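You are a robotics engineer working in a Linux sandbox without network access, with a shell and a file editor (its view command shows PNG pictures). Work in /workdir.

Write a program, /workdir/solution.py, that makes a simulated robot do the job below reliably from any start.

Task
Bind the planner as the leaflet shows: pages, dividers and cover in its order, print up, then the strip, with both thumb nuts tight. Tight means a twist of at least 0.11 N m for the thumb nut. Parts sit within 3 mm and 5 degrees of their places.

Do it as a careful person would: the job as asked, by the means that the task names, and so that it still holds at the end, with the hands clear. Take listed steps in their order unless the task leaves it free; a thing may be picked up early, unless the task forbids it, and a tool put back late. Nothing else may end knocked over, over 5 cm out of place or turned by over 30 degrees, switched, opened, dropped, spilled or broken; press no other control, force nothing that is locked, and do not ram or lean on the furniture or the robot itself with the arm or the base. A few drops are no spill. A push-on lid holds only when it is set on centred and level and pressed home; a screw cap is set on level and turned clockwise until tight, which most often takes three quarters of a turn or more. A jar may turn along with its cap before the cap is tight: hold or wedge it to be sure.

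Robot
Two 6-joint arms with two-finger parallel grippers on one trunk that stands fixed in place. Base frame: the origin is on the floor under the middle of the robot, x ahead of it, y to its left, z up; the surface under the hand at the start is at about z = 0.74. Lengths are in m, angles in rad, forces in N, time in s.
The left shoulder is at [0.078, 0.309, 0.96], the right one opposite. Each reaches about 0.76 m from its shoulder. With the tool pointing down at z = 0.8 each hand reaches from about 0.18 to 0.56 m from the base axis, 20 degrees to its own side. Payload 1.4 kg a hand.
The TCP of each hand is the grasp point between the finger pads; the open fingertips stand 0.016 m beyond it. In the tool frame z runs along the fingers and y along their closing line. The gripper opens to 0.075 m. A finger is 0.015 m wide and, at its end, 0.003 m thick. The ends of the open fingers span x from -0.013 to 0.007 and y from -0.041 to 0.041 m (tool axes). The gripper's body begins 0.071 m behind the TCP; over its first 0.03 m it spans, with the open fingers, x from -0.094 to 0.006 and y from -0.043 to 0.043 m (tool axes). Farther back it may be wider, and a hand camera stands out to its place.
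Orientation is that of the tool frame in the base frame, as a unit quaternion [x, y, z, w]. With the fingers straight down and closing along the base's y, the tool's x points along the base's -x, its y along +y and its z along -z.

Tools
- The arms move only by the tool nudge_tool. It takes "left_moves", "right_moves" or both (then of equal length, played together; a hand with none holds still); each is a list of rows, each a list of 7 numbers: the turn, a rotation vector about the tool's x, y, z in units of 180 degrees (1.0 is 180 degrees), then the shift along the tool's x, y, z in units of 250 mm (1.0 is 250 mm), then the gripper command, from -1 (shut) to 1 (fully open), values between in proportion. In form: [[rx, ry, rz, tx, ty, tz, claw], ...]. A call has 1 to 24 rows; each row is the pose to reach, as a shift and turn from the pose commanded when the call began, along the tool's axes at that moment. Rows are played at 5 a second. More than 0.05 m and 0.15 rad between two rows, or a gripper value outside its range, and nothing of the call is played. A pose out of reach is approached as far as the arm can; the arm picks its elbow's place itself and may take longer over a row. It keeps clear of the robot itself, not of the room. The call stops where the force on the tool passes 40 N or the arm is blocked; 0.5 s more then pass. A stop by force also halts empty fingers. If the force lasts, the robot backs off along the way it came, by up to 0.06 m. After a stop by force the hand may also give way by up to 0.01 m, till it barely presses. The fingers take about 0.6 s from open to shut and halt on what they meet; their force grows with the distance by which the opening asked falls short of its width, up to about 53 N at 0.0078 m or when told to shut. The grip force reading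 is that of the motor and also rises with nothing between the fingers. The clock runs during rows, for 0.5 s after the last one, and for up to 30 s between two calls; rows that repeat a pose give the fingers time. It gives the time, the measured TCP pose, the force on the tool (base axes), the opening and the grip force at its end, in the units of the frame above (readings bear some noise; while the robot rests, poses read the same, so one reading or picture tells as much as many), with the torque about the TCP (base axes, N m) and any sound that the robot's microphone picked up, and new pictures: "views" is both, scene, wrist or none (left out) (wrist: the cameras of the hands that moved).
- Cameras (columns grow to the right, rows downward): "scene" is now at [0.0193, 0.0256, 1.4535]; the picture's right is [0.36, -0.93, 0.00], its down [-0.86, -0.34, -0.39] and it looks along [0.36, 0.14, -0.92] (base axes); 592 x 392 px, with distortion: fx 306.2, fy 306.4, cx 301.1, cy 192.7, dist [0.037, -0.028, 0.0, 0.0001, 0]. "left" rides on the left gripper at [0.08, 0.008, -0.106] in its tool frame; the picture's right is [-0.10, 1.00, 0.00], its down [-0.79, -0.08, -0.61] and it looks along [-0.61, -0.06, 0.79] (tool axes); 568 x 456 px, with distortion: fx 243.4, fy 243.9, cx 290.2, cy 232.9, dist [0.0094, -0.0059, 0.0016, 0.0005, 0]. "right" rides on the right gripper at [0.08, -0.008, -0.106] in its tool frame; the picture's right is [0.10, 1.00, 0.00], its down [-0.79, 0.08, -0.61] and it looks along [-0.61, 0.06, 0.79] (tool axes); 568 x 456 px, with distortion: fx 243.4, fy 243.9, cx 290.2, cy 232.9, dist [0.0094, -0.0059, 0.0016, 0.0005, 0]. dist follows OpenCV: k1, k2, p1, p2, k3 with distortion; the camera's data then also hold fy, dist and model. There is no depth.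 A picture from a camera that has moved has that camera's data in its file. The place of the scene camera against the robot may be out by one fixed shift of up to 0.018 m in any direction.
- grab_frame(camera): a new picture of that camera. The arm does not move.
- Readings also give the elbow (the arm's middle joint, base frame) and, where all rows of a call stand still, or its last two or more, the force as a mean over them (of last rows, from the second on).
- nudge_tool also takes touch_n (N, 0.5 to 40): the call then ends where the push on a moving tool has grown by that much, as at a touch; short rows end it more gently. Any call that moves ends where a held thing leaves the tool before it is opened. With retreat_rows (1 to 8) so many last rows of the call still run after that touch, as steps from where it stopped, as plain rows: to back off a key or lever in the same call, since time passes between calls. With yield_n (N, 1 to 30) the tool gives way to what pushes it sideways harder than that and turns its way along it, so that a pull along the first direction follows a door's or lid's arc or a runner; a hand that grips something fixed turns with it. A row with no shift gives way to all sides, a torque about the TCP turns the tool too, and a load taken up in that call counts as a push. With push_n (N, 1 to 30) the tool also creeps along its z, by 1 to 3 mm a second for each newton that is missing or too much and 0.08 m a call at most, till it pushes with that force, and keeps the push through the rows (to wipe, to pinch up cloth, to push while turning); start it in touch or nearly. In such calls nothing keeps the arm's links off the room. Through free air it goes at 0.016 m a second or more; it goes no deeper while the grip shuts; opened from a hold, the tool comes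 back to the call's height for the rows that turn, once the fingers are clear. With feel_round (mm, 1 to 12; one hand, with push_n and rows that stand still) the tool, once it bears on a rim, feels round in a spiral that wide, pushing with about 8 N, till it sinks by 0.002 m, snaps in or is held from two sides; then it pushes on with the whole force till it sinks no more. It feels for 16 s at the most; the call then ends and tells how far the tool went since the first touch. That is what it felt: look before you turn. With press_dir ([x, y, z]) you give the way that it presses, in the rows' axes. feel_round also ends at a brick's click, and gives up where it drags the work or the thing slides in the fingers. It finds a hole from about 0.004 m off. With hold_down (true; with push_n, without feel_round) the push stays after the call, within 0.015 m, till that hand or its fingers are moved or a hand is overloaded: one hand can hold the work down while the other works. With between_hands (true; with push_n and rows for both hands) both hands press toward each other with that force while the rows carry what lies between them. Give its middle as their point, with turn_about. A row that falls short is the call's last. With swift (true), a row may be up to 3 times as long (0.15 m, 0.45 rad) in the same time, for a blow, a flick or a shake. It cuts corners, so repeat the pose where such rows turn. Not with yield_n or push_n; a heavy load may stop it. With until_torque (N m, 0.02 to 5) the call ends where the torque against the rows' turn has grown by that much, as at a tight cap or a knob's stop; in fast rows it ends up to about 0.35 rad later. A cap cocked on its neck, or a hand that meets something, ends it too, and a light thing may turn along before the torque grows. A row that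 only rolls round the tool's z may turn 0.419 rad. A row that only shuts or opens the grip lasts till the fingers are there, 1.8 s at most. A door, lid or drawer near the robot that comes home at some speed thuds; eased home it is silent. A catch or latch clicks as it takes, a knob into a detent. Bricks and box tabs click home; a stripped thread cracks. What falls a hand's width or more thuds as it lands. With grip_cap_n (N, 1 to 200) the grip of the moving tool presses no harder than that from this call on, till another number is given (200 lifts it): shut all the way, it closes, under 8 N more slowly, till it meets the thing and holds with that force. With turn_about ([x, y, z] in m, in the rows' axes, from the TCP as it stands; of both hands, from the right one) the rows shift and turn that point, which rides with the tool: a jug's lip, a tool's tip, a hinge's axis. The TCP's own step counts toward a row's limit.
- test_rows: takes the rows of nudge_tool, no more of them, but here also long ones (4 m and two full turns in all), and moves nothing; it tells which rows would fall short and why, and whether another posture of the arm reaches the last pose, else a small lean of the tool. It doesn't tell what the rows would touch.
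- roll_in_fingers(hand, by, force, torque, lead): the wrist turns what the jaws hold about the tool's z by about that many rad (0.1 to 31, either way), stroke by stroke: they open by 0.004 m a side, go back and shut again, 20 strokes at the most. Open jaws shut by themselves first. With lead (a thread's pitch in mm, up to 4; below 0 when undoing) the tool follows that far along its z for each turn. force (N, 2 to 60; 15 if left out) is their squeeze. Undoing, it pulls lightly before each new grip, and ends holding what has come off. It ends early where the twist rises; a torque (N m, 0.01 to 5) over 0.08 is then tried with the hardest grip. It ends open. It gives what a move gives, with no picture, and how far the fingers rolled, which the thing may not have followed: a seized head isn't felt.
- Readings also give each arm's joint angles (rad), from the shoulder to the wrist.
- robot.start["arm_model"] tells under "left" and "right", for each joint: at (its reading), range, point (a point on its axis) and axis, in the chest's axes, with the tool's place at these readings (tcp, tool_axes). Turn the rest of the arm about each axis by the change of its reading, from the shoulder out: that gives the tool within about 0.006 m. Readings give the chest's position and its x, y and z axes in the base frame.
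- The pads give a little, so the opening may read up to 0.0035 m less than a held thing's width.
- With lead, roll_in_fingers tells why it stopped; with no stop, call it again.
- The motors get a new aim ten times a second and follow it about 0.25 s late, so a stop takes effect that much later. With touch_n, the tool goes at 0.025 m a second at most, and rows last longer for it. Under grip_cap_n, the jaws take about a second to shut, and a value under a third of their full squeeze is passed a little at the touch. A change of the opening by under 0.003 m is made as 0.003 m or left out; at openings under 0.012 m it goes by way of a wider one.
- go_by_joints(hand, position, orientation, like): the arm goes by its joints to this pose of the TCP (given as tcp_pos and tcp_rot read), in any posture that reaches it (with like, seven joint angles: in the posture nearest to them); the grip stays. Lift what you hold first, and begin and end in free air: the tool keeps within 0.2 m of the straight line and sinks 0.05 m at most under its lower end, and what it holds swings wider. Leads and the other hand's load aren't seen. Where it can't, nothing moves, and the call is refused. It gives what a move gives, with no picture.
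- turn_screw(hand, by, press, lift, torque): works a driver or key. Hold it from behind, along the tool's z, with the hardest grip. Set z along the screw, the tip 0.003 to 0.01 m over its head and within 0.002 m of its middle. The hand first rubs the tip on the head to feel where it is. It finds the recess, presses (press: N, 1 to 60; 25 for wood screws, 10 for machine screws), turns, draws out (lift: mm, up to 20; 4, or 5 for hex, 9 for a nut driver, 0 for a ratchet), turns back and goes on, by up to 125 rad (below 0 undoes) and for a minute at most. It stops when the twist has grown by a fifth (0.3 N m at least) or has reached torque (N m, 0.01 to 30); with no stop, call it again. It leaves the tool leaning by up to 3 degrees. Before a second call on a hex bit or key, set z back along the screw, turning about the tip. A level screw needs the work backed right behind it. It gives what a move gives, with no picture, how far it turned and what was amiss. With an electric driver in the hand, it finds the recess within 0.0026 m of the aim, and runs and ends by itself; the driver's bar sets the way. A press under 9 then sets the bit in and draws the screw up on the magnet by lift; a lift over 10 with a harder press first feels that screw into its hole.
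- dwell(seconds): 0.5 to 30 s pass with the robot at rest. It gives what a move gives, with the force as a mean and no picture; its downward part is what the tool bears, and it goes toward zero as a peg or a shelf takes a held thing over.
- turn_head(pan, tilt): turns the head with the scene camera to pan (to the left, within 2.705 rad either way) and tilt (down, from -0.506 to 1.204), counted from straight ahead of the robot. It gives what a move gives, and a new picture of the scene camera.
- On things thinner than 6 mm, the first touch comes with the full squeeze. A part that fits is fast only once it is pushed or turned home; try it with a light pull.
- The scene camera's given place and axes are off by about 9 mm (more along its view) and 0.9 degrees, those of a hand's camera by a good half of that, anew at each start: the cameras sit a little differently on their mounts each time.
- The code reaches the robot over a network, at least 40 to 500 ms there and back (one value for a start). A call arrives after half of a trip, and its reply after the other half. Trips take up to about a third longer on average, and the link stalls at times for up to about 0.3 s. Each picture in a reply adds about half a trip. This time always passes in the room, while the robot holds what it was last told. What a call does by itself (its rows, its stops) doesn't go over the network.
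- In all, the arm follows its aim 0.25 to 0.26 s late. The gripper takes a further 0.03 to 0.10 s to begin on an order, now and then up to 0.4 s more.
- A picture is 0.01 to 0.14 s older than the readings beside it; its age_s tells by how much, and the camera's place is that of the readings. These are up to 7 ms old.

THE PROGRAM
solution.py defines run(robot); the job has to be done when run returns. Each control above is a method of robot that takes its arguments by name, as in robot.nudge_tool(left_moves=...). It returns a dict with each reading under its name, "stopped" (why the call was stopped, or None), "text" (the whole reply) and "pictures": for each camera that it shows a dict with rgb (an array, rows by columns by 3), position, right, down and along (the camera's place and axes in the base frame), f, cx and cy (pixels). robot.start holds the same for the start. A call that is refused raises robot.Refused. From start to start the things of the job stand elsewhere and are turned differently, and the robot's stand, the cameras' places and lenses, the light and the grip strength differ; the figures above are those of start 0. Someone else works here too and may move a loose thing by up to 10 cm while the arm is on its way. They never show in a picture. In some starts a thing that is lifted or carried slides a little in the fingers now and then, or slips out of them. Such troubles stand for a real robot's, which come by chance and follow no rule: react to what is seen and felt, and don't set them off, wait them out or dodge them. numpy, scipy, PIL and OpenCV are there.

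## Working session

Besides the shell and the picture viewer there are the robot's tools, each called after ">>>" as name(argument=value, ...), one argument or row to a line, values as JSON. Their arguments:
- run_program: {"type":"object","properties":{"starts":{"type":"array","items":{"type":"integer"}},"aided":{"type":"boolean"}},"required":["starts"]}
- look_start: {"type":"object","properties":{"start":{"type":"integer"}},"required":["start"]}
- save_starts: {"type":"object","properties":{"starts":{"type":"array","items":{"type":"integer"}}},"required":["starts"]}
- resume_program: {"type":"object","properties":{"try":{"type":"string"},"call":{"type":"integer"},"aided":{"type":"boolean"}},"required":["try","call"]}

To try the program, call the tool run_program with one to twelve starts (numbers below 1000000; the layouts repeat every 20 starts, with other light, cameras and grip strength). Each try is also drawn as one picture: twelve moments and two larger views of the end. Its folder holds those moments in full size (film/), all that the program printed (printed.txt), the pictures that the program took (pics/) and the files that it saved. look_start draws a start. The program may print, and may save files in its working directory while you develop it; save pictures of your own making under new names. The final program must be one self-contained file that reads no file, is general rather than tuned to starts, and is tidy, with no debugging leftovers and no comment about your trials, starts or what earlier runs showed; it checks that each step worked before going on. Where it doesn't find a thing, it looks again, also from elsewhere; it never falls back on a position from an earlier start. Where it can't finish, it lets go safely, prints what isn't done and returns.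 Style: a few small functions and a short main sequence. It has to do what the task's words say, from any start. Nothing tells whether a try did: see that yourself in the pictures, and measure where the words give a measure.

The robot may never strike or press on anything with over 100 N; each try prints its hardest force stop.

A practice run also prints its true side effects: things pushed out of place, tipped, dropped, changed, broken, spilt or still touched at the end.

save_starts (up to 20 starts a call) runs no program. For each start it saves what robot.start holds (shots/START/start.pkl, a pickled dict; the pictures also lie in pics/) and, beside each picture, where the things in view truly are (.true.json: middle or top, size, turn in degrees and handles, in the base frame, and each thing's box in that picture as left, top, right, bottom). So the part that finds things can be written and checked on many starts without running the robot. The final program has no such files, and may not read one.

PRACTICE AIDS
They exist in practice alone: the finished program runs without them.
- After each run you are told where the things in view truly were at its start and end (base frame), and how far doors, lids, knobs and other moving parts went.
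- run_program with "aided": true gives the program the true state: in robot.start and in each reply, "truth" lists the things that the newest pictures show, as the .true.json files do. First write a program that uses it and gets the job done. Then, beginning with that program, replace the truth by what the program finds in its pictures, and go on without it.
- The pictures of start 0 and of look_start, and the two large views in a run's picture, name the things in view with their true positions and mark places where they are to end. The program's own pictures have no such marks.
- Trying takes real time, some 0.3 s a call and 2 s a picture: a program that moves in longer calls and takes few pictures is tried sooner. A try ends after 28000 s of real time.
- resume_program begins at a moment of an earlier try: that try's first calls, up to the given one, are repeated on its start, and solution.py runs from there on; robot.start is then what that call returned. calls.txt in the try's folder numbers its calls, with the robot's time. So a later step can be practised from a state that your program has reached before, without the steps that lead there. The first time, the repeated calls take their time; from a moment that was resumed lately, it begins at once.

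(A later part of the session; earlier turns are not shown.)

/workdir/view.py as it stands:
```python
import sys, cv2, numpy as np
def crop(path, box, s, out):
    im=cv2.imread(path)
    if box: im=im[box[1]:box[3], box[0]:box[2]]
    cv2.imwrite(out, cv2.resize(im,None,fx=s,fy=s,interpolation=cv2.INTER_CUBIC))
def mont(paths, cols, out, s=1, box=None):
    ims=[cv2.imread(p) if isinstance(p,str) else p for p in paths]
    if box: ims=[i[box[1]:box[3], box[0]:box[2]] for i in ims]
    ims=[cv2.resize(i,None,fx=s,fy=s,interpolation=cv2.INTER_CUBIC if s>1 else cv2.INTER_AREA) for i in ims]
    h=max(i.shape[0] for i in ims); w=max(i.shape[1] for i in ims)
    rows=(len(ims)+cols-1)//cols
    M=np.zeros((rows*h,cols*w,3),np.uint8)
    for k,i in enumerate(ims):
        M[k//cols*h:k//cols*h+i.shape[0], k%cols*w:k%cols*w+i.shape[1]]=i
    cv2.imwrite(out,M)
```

```bash
cd /workdir && cat src/30_arm* && python3 tr.py 040_start54 150 | cut -c1-220 | tail -50
```

```text
# ---------------------------------------------------------------- arms

TIP = frame((0, 0, 0.016))
WRIST = np.array((-0.04, 0, -0.073))
TIP_MARKS = np.array([(0.0053, y, -0.0007) for y in (-0.0398, 0.0398)])
LEADS = np.array([(-7, -25, -17, -12, -12.5, -9), (7, 20, 13, 9.5, 12.5, 9)]) / 1000
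PLAY = np.array([0.003, 0.0015, 0.0003, 0.0008, 0.0014, 0.001])
ENOUGH, AMPLE = 0.04, 0.25
STEADY_REACH = 0.555


def pointing(yaw, pitch=0.0, roll=0.0):
    """A hand that points down, its camera behind it as seen along the yaw, leaning forward by the pitch."""
    return frame(axes=turn((0, 0, yaw)) @ turn((roll, 0, 0)) @ turn((0, np.pi - pitch, 0)))


class Arm:
    """One arm: what its readings truly mean, and moves that allow for the friction and play in its joints."""

    def __init__(self, robot, side):
        start = robot.start
        self.robot, self.side = robot, side
        self.chain = Chain(start["arm_model"][side], np.array(start["chest position"]))
        self.offsets, self.heading, self.slack, self.joints = np.zeros((4, 6))
        self.trim = np.zeros_like(LEADS)
        self.base, self.white, self.claw, self.load, self.grasp = np.eye(4), None, OPEN, None, None
        self.stopped, self.caution = "", 0.0
        self.read(start)
        self.eye = self.mount = inverse(self.hand_at(self.joints)) @ camera_pose(start["pictures"][side])
        self.rest()

    def read(self, reply):
        axes = Rotation.from_quat(reply[self.side + "_tcp_rot"]).as_matrix()
        self.note_joints(self.chain.backward(frame(reply[self.side + "_tcp_pos"], axes)))
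        self.reply, self.opening = reply, reply[self.side + "_opening"]

    def note_joints(self, joints):
        self.slack = np.clip(self.slack + joints - self.joints, -PLAY, PLAY)
        self.joints = joints

    def hand_at(self, joints):
        return self.base @ self.chain.forward(joints + self.offsets) @ TIP

    def joints_for(self, hand):
        return self.chain.backward(inverse(self.base) @ hand @ inverse(TIP)) - self.offsets

    @property
    def hand(self):
        return self.hand_at(self.joints - self.slack)

    @property
    def carried(self):
        return self.hand @ inverse(self.grasp)

    def polar(self, point):
        """Bearing and distance of a point from the arm's first axis."""
        x, y = point[:2] - self.chain.points[0, :2]
        return np.arctan2(y, x), np.hypot(x, y)

    def spot(self, bearing, distance, z):
        return np.r_[self.chain.points[0, :2] + distance * np.array([np.cos(bearing), np.sin(bearing)]), z]

    def room(self, hand):
        """How far (rad) the pose is from the joints' stops and from bringing the hand or its camera to the body."""
        joints = self.joints_for(hand)
        room = self.chain.room(joints)
        if room < 0 or hand[0, 3] > 0.36:
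            return room
        tip = self.chain.forward(joints) @ TIP
        camera, wrist = (tip @ self.mount)[:3, 3], apply(tip, WRIST)
        gaps = [max(abs(camera) - (0.195, 0.46, 0.868)), self.polar(camera)[1] - 0.08,
                max(abs(wrist) - (0.238, 0.488, 0.895)), self.polar(tip[:3, 3])[1] - 0.175]
        return min(room, 10 * (min(gaps) - self.caution))

    def ease(self, hand):
        """The room at the pose and on the way up from it; more than ample counts as ample."""
        room = min(self.room(hand), AMPLE)
        return room if room < 0 else min(room, self.room(raised(hand, max(0.01, CLEAR - hand[2, 3]))))

    def placing(self, part, pose, grasp):
        """The hand's pose that puts the part there with that grasp; a round part is turned to suit the arm."""
        if part.round:
            pose = flat(*pose[:3, 3], self.polar(pose[:3, 3])[0] / 2 - yaw_of(grasp @ pointing(0)))
        return pose @ grasp

    def rest(self):
        """Makes the present pose the aim, after a call that has left the aim unknown."""
        tool = self.chain.forward(self.joints)
        like = self.reply[self.side + "_joint angles"]
        try:
            self.read(self.robot.go_by_joints(hand=self.side, position=tool[:3, 3].tolist(), like=like,
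                                              orientation=Rotation.from_matrix(tool[:3, :3]).as_quat().tolist()))
        except self.robot.Refused:
            pass
        self.aim, self.heading = tool, np.zeros(6)

    def play(self, aims, passing=None, **options):
        """Sends the aims to the arm, with rows in between where they lie far apart. Tells whether all were reached."""
        rows = []
        for a, b in zip([self.aim] + aims, aims):
            step = numbers_of(inverse(a) @ b)
            count = int(max(np.linalg.norm(step[:3]) / 0.048, np.linalg.norm(step[3:]) / 0.145)) + 1
            rows += [between(a, b, (k + 1) / count) for k in range(count)]
        for first in range(0, len(rows), 24):
            steps = [numbers_of(inverse(self.aim) @ row) for row in rows[first:first + 24]]
            moves = [[*map(float, s[3:] / np.pi), *map(float, s[:3] / 0.25), 2 * self.claw / OPEN - 1] for s in steps]
            reply = self.robot.nudge_tool(**{self.side + "_moves": moves}, **options)
            if passing is not None and first + 24 >= len(rows):
                for joints in passing:
                    self.note_joints(joints)
            self.read(reply)
            self.aim, self.stopped = rows[first + len(steps) - 1], reply["stopped"] or ""
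            self.caution = min(self.caution + 0.004 * ("robot's body" in reply["text"]), 0.016)
            if reply["stopped"] or "out of reach" in reply["text"]:
                self.rest()
                return False
        return True

    def aim_for(self, motors, heading):
        """The aim that brings the joints there: ahead of each by what its friction holds back on that heading."""
        load = np.clip(self.polar(self.chain.forward(motors)[:3, 3])[1] / 0.4, 0.6, 1.15)
        down, up = LEADS * (1, load, 1, 1, 1, 1) + self.trim
        return self.chain.forward(motors + (up + down + heading * (up - down)) / 2)

    def follow(self, path, hold=4, learn=0.5, **options):
        """Moves through the joint angles and learns from how closely the joints arrive."""
        aims, motors, slack = [], [self.joints], self.slack
        for joints in path:
            slack = np.where(abs(joints + slack - motors[-1]) > 3e-4, np.sign(joints + slack - motors[-1]) * PLAY, slack)
            motors.append(joints + slack)
            change = motors[-1] - motors[-2]
            self.heading = np.where(abs(change) > 3e-4, np.sign(change), self.heading)
            if not aims:
                aims.append(self.aim_for(motors[0], 0.8 * self.heading))
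            aims.append(self.aim_for(motors[-1], self.heading))
        done = self.play(aims + aims[-1:] * hold, passing=motors[:-2] if len(motors) > 5 else None, **options)
        if done and hold > 2:
            lesson = learn * np.clip(motors[-1] - self.joints, -0.008, 0.008)
            self.trim = np.clip(self.trim + lesson * [self.heading < 0, self.heading > 0], -0.015, 0.015)
        return done

    def line(self, start, target, step):
        """Joint angles on the way round the arm's foot to the target, closer together toward the end."""
        ends = []
        for hand in (start, target):
            (bearing, distance), yaw = self.polar(hand[:3, 3]), yaw_of(hand @ pointing(0))
            lean = turn_of(flat(0, 0, 0, -yaw) @ hand @ pointing(0))
            ends.append(np.r_[bearing, distance, hand[2, 3], bearing + wrap(yaw - bearing), lean])
        change = ends[1] - ends[0]
        span = max(np.linalg.norm(change[:3] * (ends[0][1], 1, 1)) / step, np.linalg.norm(change[3:]) / 0.11, 1e-6)
        left = [k for k in [*np.arange(int(span) + 1, 0, -1) - 0.2, 0.4, 0.2, 0.08] if k < span - 0.05]
        ways = [ends[1] - change * k / span for k in left + [0]]
        return [self.joints_for(frame(self.spot(*w[:3]), turn((0, 0, w[3])) @ turn(w[4:])) @ pointing(0)) for w in ways]

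    def move(self, *targets, step=0.03, **options):
        """Moves the hand through the targets."""
        legs = zip((self.hand,) + targets, targets)
        return self.follow([joints for start, target in legs for joints in self.line(start, target, step)], **options)

    def travel(self, target, **options):
        """Goes up clear of the posts, across and down to the target."""
        here = self.hand
        over = [raised(hand, CLEAR - hand[2, 3]) for hand in (here, target) if hand[2, 3] < CLEAR]
        near = apart(here, target) < 0.025 and np.linalg.norm(turn_of(inverse(here) @ target)) < 0.2
        return self.move(*([] if near else over), target, **options)

    def home_in(self, target):
        """Comes down on the target with every joint in motion, which ends most closely where it is meant to."""
        joints = self.joints_for(target)
        back = self.joints_for(raised(target, 0.015)) - joints
        back = np.where(back < -1e-4, -1, 1) * np.maximum(abs(back), 0.018)
        self.move(self.hand_at(joints + back), hold=1)
        return self.follow([joints + share * back for share in (0.7, 0.45, 0.25, 0.1, 0)])

    def park(self):
        bearing = 0.7 if self.side == "left" else -0.7
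        target = frame(self.spot(bearing, 0.28, 0.95)) @ pointing(bearing)
        if np.linalg.norm((self.hand - target)[:3, 3]) > 0.03:
            self.travel(target, hold=1, step=0.04)

    def relax(self):
        """Takes the lead off the joints, so that they do not creep on."""
        self.heading = np.zeros(6)
        self.play([self.aim_for(self.joints, self.heading)])

    def grip(self, opening, **options):
        self.claw = opening
        self.play([self.aim] * 3, **options)

    def look(self):
        """A new picture of the hand's camera, with the hand itself masked."""
        shot = self.robot.grab_frame(camera=self.side)["pictures"][self.side]
        picture = Picture(shot, self.hand @ self.eye, self.white)
        for corners in (finger_corners(1, self.opening), finger_corners(-1, self.opening), PALM):
            picture.hide(apply(self.hand, corners))
        return picture

    def view(self, point, height, yaw=0.0, pitch=0.1, roll=0.0):
        """A pose in reach from which the camera, that high over the point, sees it clear of the fingers; or None."""
        for share, more in itertools.product((1, 0.5, 0), (0, 0.12, -0.12, 0.25, -0.25, 0.4, 0.55)):
            axes = pointing(self.polar(point)[0] + share * yaw, min(pitch + more, 0.7), roll)[:3, :3]
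            ray = axes @ (-0.25, 0, 1)
            hand = frame(point + ray * height / ray[2] - axes @ self.eye[:3, 3], axes)
            hand[2, 3] = max(hand[2, 3], CLEAR)
            if self.room(hand) > 0.08:
                return hand
        return None


def fit_arm(arm, views, tips, lens, height):
    """Fits the joints' offsets and the camera's place so that all views agree on one level part at that height."""
    def use(x):
        arm.offsets, arm.eye, arm.base = np.r_[0, x[:5]], arm.mount @ step_of(x[5:11]), frame((0, 0, x[11]))

    def misses(x):
        use(x)
        lens.pose, spot = arm.eye, inverse(flat(x[12], x[13], height, x[14]))
        errors = [numbers_of(spot @ arm.hand_at(joints) @ arm.eye @ seen) for joints, seen in views]
        errors = np.ravel(errors / spreads(0.0007, 0.0007, 0.006, 0.0025))
        errors = np.r_[errors, [] if tips is None else (lens.project(TIP_MARKS) - tips).ravel() / 0.4]
        return np.r_[np.arcsinh(errors / 2) * 2, x[:12] / np.repeat([0.04, 0.006, 0.01, 0.003], [5, 3, 3, 1])]

    last = arm.hand_at(views[-1][0]) @ arm.eye @ views[-1][1]
    use(least_squares(misses, np.r_[np.zeros(12), last[:2, 3], yaw_of(last)], x_scale=0.01).x)
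    drift = np.mean([(arm.hand_at(joints) - arm.chain.forward(joints) @ TIP)[:2, 3] for joints, _ in views], 0)
    arm.base[:2, 3] = -drift


VIEWS = [(0.21, 0, 0.15, 0), (0.24, 0.6, 0.0, 0.15), (0.17, 1.1, 0.35, -0.2), (0.19, 0.4, 0.5, 0.25),
         (0.17, 0, -0.1, -0.25), (0.25, -0.3, 0.45, -0.1), (0.18, -1.1, 0.1, 0.25), (0.21, -0.7, 0.4, -0.25),
         (0.16, -0.2, 0.25, 0.1), (0.19, 0.3, 0.1, -0.1)]


def calibrate(arm, part):
    """Looks at one resting part from many sides to learn where the hand and its camera truly are."""
    views, brightest, height = [], 0, part.pose[2, 3]
    for above, yaw, pitch, roll in VIEWS:
        middle = part.pose[:3, 3]
        hand = arm.view(middle, above, yaw, pitch, roll)
        if hand is None or not arm.move(hand):
            continue
        picture = arm.look()
        brightest = np.maximum(brightest, picture.rgb.max(2))
        _, rough = find_shapes(picture, part, middle[:2], 0.12, height)[0]
        pose, share = fit_part(picture, part, same_way_round(rough, part.pose), spreads(0.01, 0.01, 0.06, 0.1))
        note('cal', share=share, pose=pose)
        if share > 0.8:
            views.append((arm.joints - arm.slack, inverse(picture.pose) @ pose))
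            fit_arm(arm, views, None, picture, height)
            part.pose = levelled(arm.hand @ arm.eye @ views[-1][1], height)
    if len(views) < 4:
        return False
    picture.pose = arm.eye
    tips = np.array([find_tip(brightest, near) for near in picture.project(TIP_MARKS)])
    fit_arm(arm, views, tips, picture, height)
    note('calibrated', side=arm.side, views=len(views), offsets=arm.offsets, base=arm.base, eye=arm.eye)
    return True
152#62 load yellow pages share=0.979 slip=-0.1 0.0 0.0 -0.0 0.3 0.3
152#62 planner share=0.975 moved=-0.2 0.1 -0.1 -0.0 -0.0 -0.0
152#62 misses misses=-0.1 0.1 2.7 -0.1 -0.0 2.6
154#63 load yellow pages share=0.959 slip=0.1 -0.0 -0.0 -0.8 0.1 -0.2
154#63 planner share=0.972 moved=-0.3 0.1 -0.0 -0.0 -0.0 -0.0
154#63 misses misses=0.5 0.5 -6.6 0.5 0.4 -6.8
156#64 load yellow pages share=0.932 slip=0.0 0.0 0.1 -1.5 -2.9 0.6
156#64 planner share=0 moved=0.0 0.0 0.0 0.0 0.0 0.0
156#64 misses misses=-1.1 -0.1 -32.8 -1.1 -0.1 -32.9
159#65 seat yellow pages share=0.948 miss=-0.6 -0.1 0.5 0.9 -2.7 0.3
159#65 state 
161#66 inspect yellow divider left hint=(375 20 16.6 1d) found=(378 19 15.8 1d)
163#67 sight yellow pages share=0.964 pose=(452 227 21.3 -17d) was=(452 227 21.3 -17d)
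166#68 sight yellow pages share=0.979 pose=(451 228 20.9 -17d) was=(452 227 21.3 -17d)
168#69 sight yellow divider share=0.971 pose=(375 19 15.9 1d) was=(378 19 15.8 1d)
170#70 sight yellow divider share=0.93 pose=(375 20 16.2 1d) was=(375 19 15.9 1d)
172#71 sight yellow divider share=0.924 pose=(375 20 16.5 1d) was=(375 20 16.2 1d)
172#71 grasp yellow divider miss=0.1 -0.2 -6.9 depth=0.006
174#71 gripped yellow divider opening=0.0552
177#72 load yellow divider share=0.919 slip=1.0 -0.1 -0.3 -15.5 2.0 1.2
177#72 planner share=0.952 moved=0.2 -0.6 0.0 -0.0 0.0 0.3
177#72 misses misses=-0.0 0.6 16.7 -0.0 0.8 16.2
179 nudge_tool !! stopped in row 10 (left hand): the held thing left the tool; the commanded pose is now the measured one  t: 475.3 left_tcp_pos: [0.4261, 0.2298, 0.8058] left_tcp_rot: [0.126, 0.981, -0.024, 0.146] left_
181#73 trouble lost hold of the yellow divider
185#74 inspect yellow divider left hint=(453 227 16.5 -17d) found=
202#82 hints yellow divider found=
220#90 hints yellow divider found=0.48
223#91 inspect yellow divider left hint=(464 216 14.7 -16d) found=
240#99 hints yellow divider found=
240#99 state 
```

```bash
cd /workdir && rm -f v/b.png && python3 pv.py 040_start54:72,73,74,91 && cat pv.py
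```

```text
# python3 pv.py RUN:idx RUN:idx ... -> v/b.png
import sys,lg
from view import mont
ims=[]; cache={}
for a in sys.argv[1:]:
    run,idx=a.split(':')
    if run not in cache: cache[run]=lg.pics(lg.load(run,False)[1])
    for i in idx.split(','): t,c,p=cache[run][int(i)]; ims.append(lg.lab(f'{run} #{i} {c}',p))
mont(ims,4 if len(ims)>6 else 3,'v/b.png',.75 if len(ims)>6 else 1)
```

View /workdir/v/b.png

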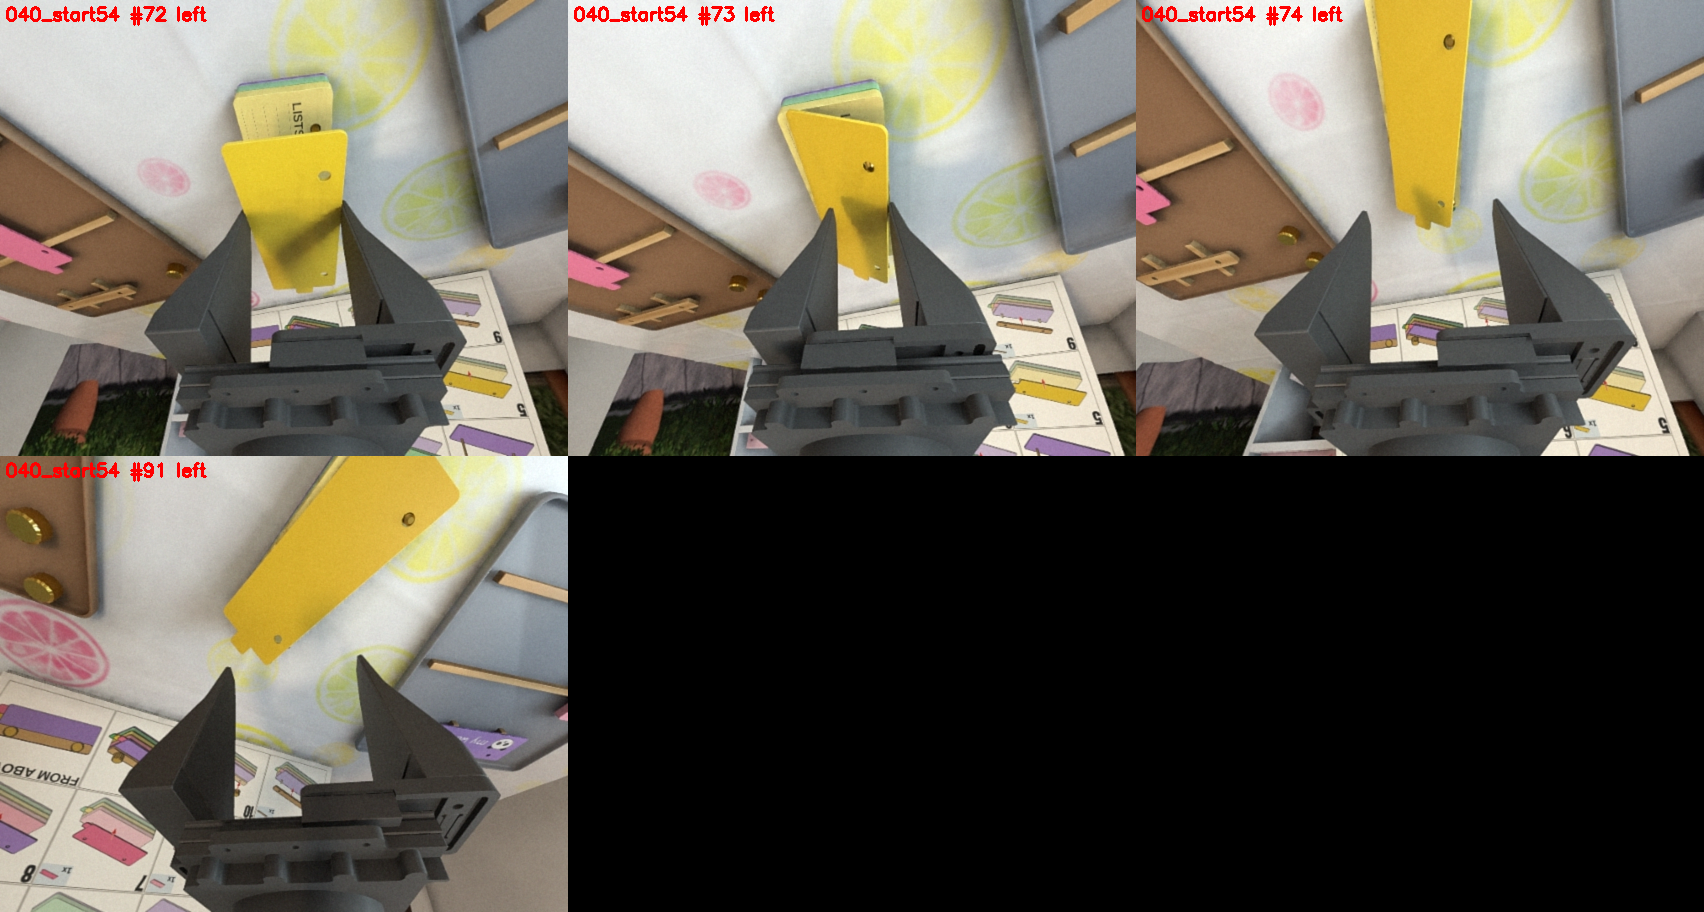

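```bash
cd /workdir && python3 tr.py 040_start43 440 | cut -c1-200 | tail -62
```

```text
440#162 pull share=0.551 stayed=8.06 hung=8.98
442#163 load thumb nut share=0.984 slip=0.2 0.2 -0.0 0.0 -0.0 0.0
442#163 planner share=0.333 moved=-0.1 -0.4 0.0 -0.0 0.0 0.2
442#163 misses misses=-2.3 1.1 10.5
445#164 load thumb nut share=1 slip=0.0 -0.0 -0.0 0.0 -0.0 0.0
445#164 planner share=0.333 moved=0.1 -0.1 0.0 -0.0 0.0 0.1
445#164 misses misses=-2.3 -1.6 -1.9
448#165 load thumb nut share=1 slip=0.0 0.1 -0.0 0.0 -0.0 0.0
448#165 planner share=0.346 moved=0.0 -0.2 0.0 -0.0 0.0 0.1
448#165 misses misses=0.3 -1.4 4.3
451#166 load thumb nut share=1 slip=0.0 -0.2 -0.0 0.0 -0.0 0.0
451#166 planner share=0.37 moved=-0.1 -0.2 0.0 -0.0 0.0 0.1
451#166 misses misses=0.3 -0.7 4.4
454#167 load thumb nut share=1 slip=-0.0 0.1 -0.0 0.0 0.0 0.0
454#167 planner share=0.37 moved=-0.0 -0.1 0.0 -0.0 0.0 0.0
454#167 misses misses=-0.5 -0.8 4.2
457#168 load thumb nut share=1 slip=0.0 -0.1 -0.0 -0.0 0.0 0.0
457#168 planner share=0.407 moved=0.0 -0.2 0.0 -0.0 0.0 0.1
457#168 misses misses=-0.7 0.1 5.5
460#168 twisted torque=0.06 force=51.9
461#168 twist angle=1 turned=1 sunk=0.454 stopped= || 
464#170 pull share=0.142 stayed=3.57 hung=25.3
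467#170 state 
470#171 inspect thumb nut right hint=(595 -15 15.4 0d) found=(595 -15 14.4 0d)
474#172 sight thumb nut share=1 pose=(595 -22 14.1 0d) was=(595 -15 14.4 0d)
476#173 sight thumb nut share=1 pose=(595 -22 16.5 0d) was=(595 -22 14.1 0d)
478#174 sight thumb nut share=0.677 pose=(596 -24 15.7 0d) was=(595 -22 16.5 0d)
478#174 grasp thumb nut miss=-2.1 2.2 -9.1 depth=0.0105
479#174 gripped thumb nut opening=0.0192
486#175 inspect thumb nut left hint=(420 159 13.5 0d) found=(472 138 18.1 -0d)
488#176 inspect thumb nut left hint=(472 138 18.1 -0d) found=(463 145 16.8 0d)
490#177 sight strip share=0.164 pose=(387 89 42.5 67d) was=(414 79 42.2 0d)
492#178 inspect strip left hint=(414 79 42.2 0d) found=(393 118 40.3 57d)
494#179 inspect strip left hint=(393 118 40.3 57d) found=(392 119 40.1 57d)
494#179 work pose=(392 119 40.1 57d) was=(392 119 40.1 57d)
494#179 trouble could not make out the strip
496#180 inspect thumb nut left hint=(463 145 16.8 0d) found=
513#188 hints thumb nut found=
531#196 hints thumb nut found=
549#204 hints thumb nut found=
549#204 state 
```

```bash
cd /workdir && python3 tr.py 040_start44 425 | cut -c1-200 | tail -22; echo; python3 tr.py 040_start48 490 | cut -c1-200 | tail -60
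```

```text
448#169 sight thumb nut share=0.951 pose=(424 360 9.5 -0d) was=(423 360 10.7 -0d)
448#169 grasp thumb nut miss=-2.2 -0.7 -13.4 depth=0.0175
449#169 gripped thumb nut opening=0.0188
451#170 load thumb nut share=0.964 slip=-2.5 0.1 -0.0 0.0 0.0 0.0
451#170 planner share=0.948 moved=-0.2 0.2 -0.1 0.0 0.1 0.7
451#170 misses misses=-1.8 -0.9 18.2
454#171 load thumb nut share=1 slip=0.0 -0.0 -0.0 0.0 -0.0 0.0
454#171 planner share=0.966 moved=-0.3 -0.0 -0.1 0.0 0.1 -0.4
454#171 misses misses=-0.9 0.0 2.6
457#172 load thumb nut share=1 slip=0.0 -0.0 -0.0 0.0 0.0 0.0
457#172 planner share=0.932 moved=-0.5 -0.0 -0.1 0.0 0.1 -0.0
457#172 misses misses=-0.0 -0.8 2.0
460#173 load thumb nut share=1 slip=-0.0 -0.0 -0.0 -0.0 0.0 0.0
460#173 planner share=0.933 moved=-0.1 -0.1 0.0 -0.0 -0.0 -0.2
460#173 misses misses=0.5 0.4 3.2
463#173 twisted torque=0 force=57.5
464#173 twist angle=1 turned=0.99 sunk=1.02 stopped= || 
467#175 pull share=0.975 stayed=23 hung=0.24
470#175 state 
473#176 inspect thumb nut right hint=(536 -161 14.1 0d) found=(534 -163 14.7 -0d)
473#176 rake way=(0, 0.26) ease=0.25
473#176 state 

511#180 post strength=0.423 off=0.6 -0.2
513#181 sight thumb nut share=1 pose=(381 138 13.2 -0d) was=(381 139 14.1 -0d)
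515#182 sight thumb nut share=1 pose=(382 139 12.0 0d) was=(381 138 13.2 -0d)
517#183 sight thumb nut share=1 pose=(382 139 10.8 0d) was=(382 139 12.0 -0d)
517#183 grasp thumb nut miss=-0.9 0.5 -14.3 depth=0.0175
519#184 sight thumb nut share=1 pose=(383 139 11.7 -0d) was=(382 139 10.8 -0d)
519#184 grasp thumb nut miss=-0.7 0.5 -14.5 depth=0.0175
520#184 gripped thumb nut opening=0.0189
522#185 load thumb nut share=0.987 slip=-1.0 0.0 -0.0 0.0 0.0 0.0
522#185 planner share=0.98 moved=-0.6 -0.0 -0.0 -0.0 0.1 -0.5
522#185 misses misses=0.1 -1.5 17.8
525#186 load thumb nut share=1 slip=-0.0 0.1 -0.0 0.0 0.0 -0.0
525#186 planner share=0.989 moved=-0.2 -0.1 0.0 -0.0 -0.1 0.3
525#186 misses misses=0.0 -0.7 3.5
528#187 load thumb nut share=1 slip=0.0 -0.0 -0.0 0.0 0.0 0.0
528#187 planner share=0.989 moved=-0.4 -0.0 -0.1 -0.0 0.1 -0.1
528#187 misses misses=-1.1 -0.8 3.0
531#188 load thumb nut share=1 slip=-0.0 -0.1 -0.0 0.0 0.0 0.0
531#188 planner share=0.989 moved=-0.2 -0.4 -0.0 -0.0 0.0 -0.3
531#188 misses misses=-0.6 1.3 2.9
534#189 load thumb nut share=1 slip=0.0 0.1 -0.0 0.0 0.0 0.0
534#189 planner share=0.989 moved=-0.3 -0.1 -0.1 -0.0 0.1 -0.5
534#189 misses misses=0.2 -0.5 2.7
537#189 twisted torque=0.01 force=50
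538#189 twist angle=1 turned=0.992 sunk=0.887 stopped= || 
541#191 pull share=0.762 stayed=22.7 hung=0.825
544#191 state 
547#192 inspect thumb nut right hint=(535 -29 15.4 -0d) found=(536 -23 16.8 -0d)
551#193 sight thumb nut share=1 pose=(538 -36 16.5 -0d) was=(536 -23 16.8 -0d)
553#194 sight thumb nut share=0.831 pose=(537 -37 17.4 -0d) was=(538 -36 16.5 -0d)
555#195 sight thumb nut share=0.383 pose=(536 -37 17.4 -0d) was=(537 -37 17.4 -0d)
555#195 trouble could not make out the thumb nut
561#196 inspect thumb nut right hint=(537 -37 17.4 -0d) found=(536 -24 16.6 -0d)
565#197 sight thumb nut share=1 pose=(538 -36 16.9 0d) was=(536 -24 16.6 -0d)
567#198 sight thumb nut share=0.803 pose=(537 -36 17.3 -0d) was=(538 -36 16.9 -0d)
569#199 sight thumb nut share=0.403 pose=(536 -37 16.5 0d) was=(537 -36 17.3 -0d)
569#199 trouble could not make out the thumb nut
575#200 inspect thumb nut right hint=(537 -36 17.3 -0d) found=(536 -24 17.3 -0d)
579#201 sight thumb nut share=1 pose=(537 -36 17.2 0d) was=(536 -24 17.3 -0d)
581#202 sight thumb nut share=0.769 pose=(537 -37 17.1 -0d) was=(537 -36 17.2 -0d)
583#203 sight thumb nut share=0.499 pose=(537 -36 16.7 -0d) was=(537 -37 17.1 -0d)
583#203 trouble could not make out the thumb nut
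589#204 inspect thumb nut right hint=(537 -37 17.1 -0d) found=(536 -24 17.0 -0d)
591#205 sight thumb nut share=1 pose=(532 -24 18.1 0d) was=(536 -24 17.0 -0d)
593#206 sight thumb nut share=0.823 pose=(532 -24 18.0 -0d) was=(532 -24 18.1 -0d)
595#207 sight thumb nut share=0.299 pose=(532 -24 17.4 -0d) was=(532 -24 18.0 -0d)
595#207 trouble could not make out the thumb nut
599#208 inspect thumb nut right hint=(532 -24 18.0 -0d) found=(536 -23 16.3 -0d)
603#209 sight thumb nut share=1 pose=(537 -38 17.1 -0d) was=(536 -23 16.3 -0d)
605#210 sight thumb nut share=0.752 pose=(538 -37 17.0 -0d) was=(537 -38 17.1 -0d)
607#211 sight thumb nut share=0.385 pose=(537 -36 17.3 -0d) was=(538 -37 17.0 -0d)
607#211 trouble could not make out the thumb nut
613#212 inspect thumb nut right hint=(538 -37 17.0 -0d) found=(536 -23 16.7 -0d)
617#213 sight thumb nut share=1 pose=(538 -37 17.1 0d) was=(536 -23 16.7 -0d)
619#214 sight thumb nut share=0.829 pose=(537 -37 17.4 -0d) was=(538 -37 17.1 -0d)
621#215 sight thumb nut share=0.562 pose=(537 -36 16.5 0d) was=(537 -37 17.4 -0d)
621#215 grasp thumb nut miss=2.4 -4.8 -4.0 depth=0.0105
624#216 sight thumb nut share=0.395 pose=(536 -36 17.2 -0d) was=(537 -36 16.5 -0d)
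624#216 trouble could not make out the thumb nut
626#216 state 
```

```bash
cd /workdir && python3 tr.py 040_start43 395 442 | cut -c1-200; rm -f v/b.png; python3 pv.py 040_start43:155,157,161,162,163,168,169,170,175,176,178,180
```

```text
395#147 sight thumb nut share=0.974 pose=(403 -20 16.9 0d) was=(403 -20 16.5 0d)
397#148 sight thumb nut share=0.988 pose=(402 -20 14.8 0d) was=(403 -20 16.9 0d)
397#148 grasp thumb nut miss=0.8 0.5 -8.8 depth=0.0105
398#148 gripped thumb nut opening=0.0192
405#149 inspect thumb nut left hint=(420 159 13.5 0d) found=(422 159 15.2 -0d)
407#150 sight strip share=0.9 pose=(419 83 39.8 0d) was=(418 88 43.2 0d)
410#151 sight strip share=0.845 pose=(416 83 42.2 0d) was=(419 83 39.8 0d)
410#151 post strength=0.319 off=1.0 -1.0
412#152 sight thumb nut share=0.865 pose=(421 159 13.5 -0d) was=(422 159 15.2 -0d)
414#153 sight thumb nut share=0.93 pose=(422 159 12.5 -0d) was=(421 159 13.5 -0d)
416#154 sight thumb nut share=0.919 pose=(422 159 10.3 0d) was=(422 159 12.5 -0d)
416#154 grasp thumb nut miss=-2.7 0.3 -12.4 depth=0.0175
418#155 sight thumb nut share=0.919 pose=(422 159 10.1 -0d) was=(422 159 10.3 -0d)
418#155 grasp thumb nut miss=-2.6 0.4 -12.6 depth=0.0175
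419#155 gripped thumb nut opening=0.0187
421#156 load thumb nut share=0.894 slip=-2.1 0.4 -0.0 0.0 0.0 0.0
421#156 planner share=0.778 moved=0.1 0.1 0.0 0.0 0.0 -0.1
421#156 misses misses=-2.8 1.5 17.0
424#157 load thumb nut share=0.914 slip=0.0 -0.4 -0.0 0.0 0.0 0.0
424#157 planner share=0.778 moved=0.1 0.2 -0.0 0.0 -0.0 -0.1
424#157 misses misses=1.1 -0.9 3.6
427#158 load thumb nut share=1 slip=0.0 -0.0 -0.0 0.0 0.0 0.0
427#158 planner share=0.846 moved=0.0 0.0 -0.0 -0.0 0.0 0.0
427#158 misses misses=0.8 -0.2 2.9
430#159 load thumb nut share=0.981 slip=0.0 0.0 -0.0 -0.0 0.0 0.0
430#159 planner share=0.846 moved=0.2 -0.0 0.0 -0.0 0.0 -0.0
430#159 misses misses=0.7 -0.3 2.8
433#160 load thumb nut share=1 slip=-0.0 -0.1 -0.0 0.0 0.0 0.0
433#160 planner share=0.846 moved=0.0 0.1 -0.0 -0.0 0.0 0.0
433#160 misses misses=-0.7 -0.2 2.9
436#160 twisted torque=0.04 force=51.5
437#160 twist angle=1 turned=0.993 sunk=0.449 stopped= || 
440#162 pull share=0.551 stayed=8.06 hung=8.98
442#163 load thumb nut share=0.984 slip=0.2 0.2 -0.0 0.0 -0.0 0.0
442#163 planner share=0.333 moved=-0.1 -0.4 0.0 -0.0 0.0 0.2
442#163 misses misses=-2.3 1.1 10.5
```

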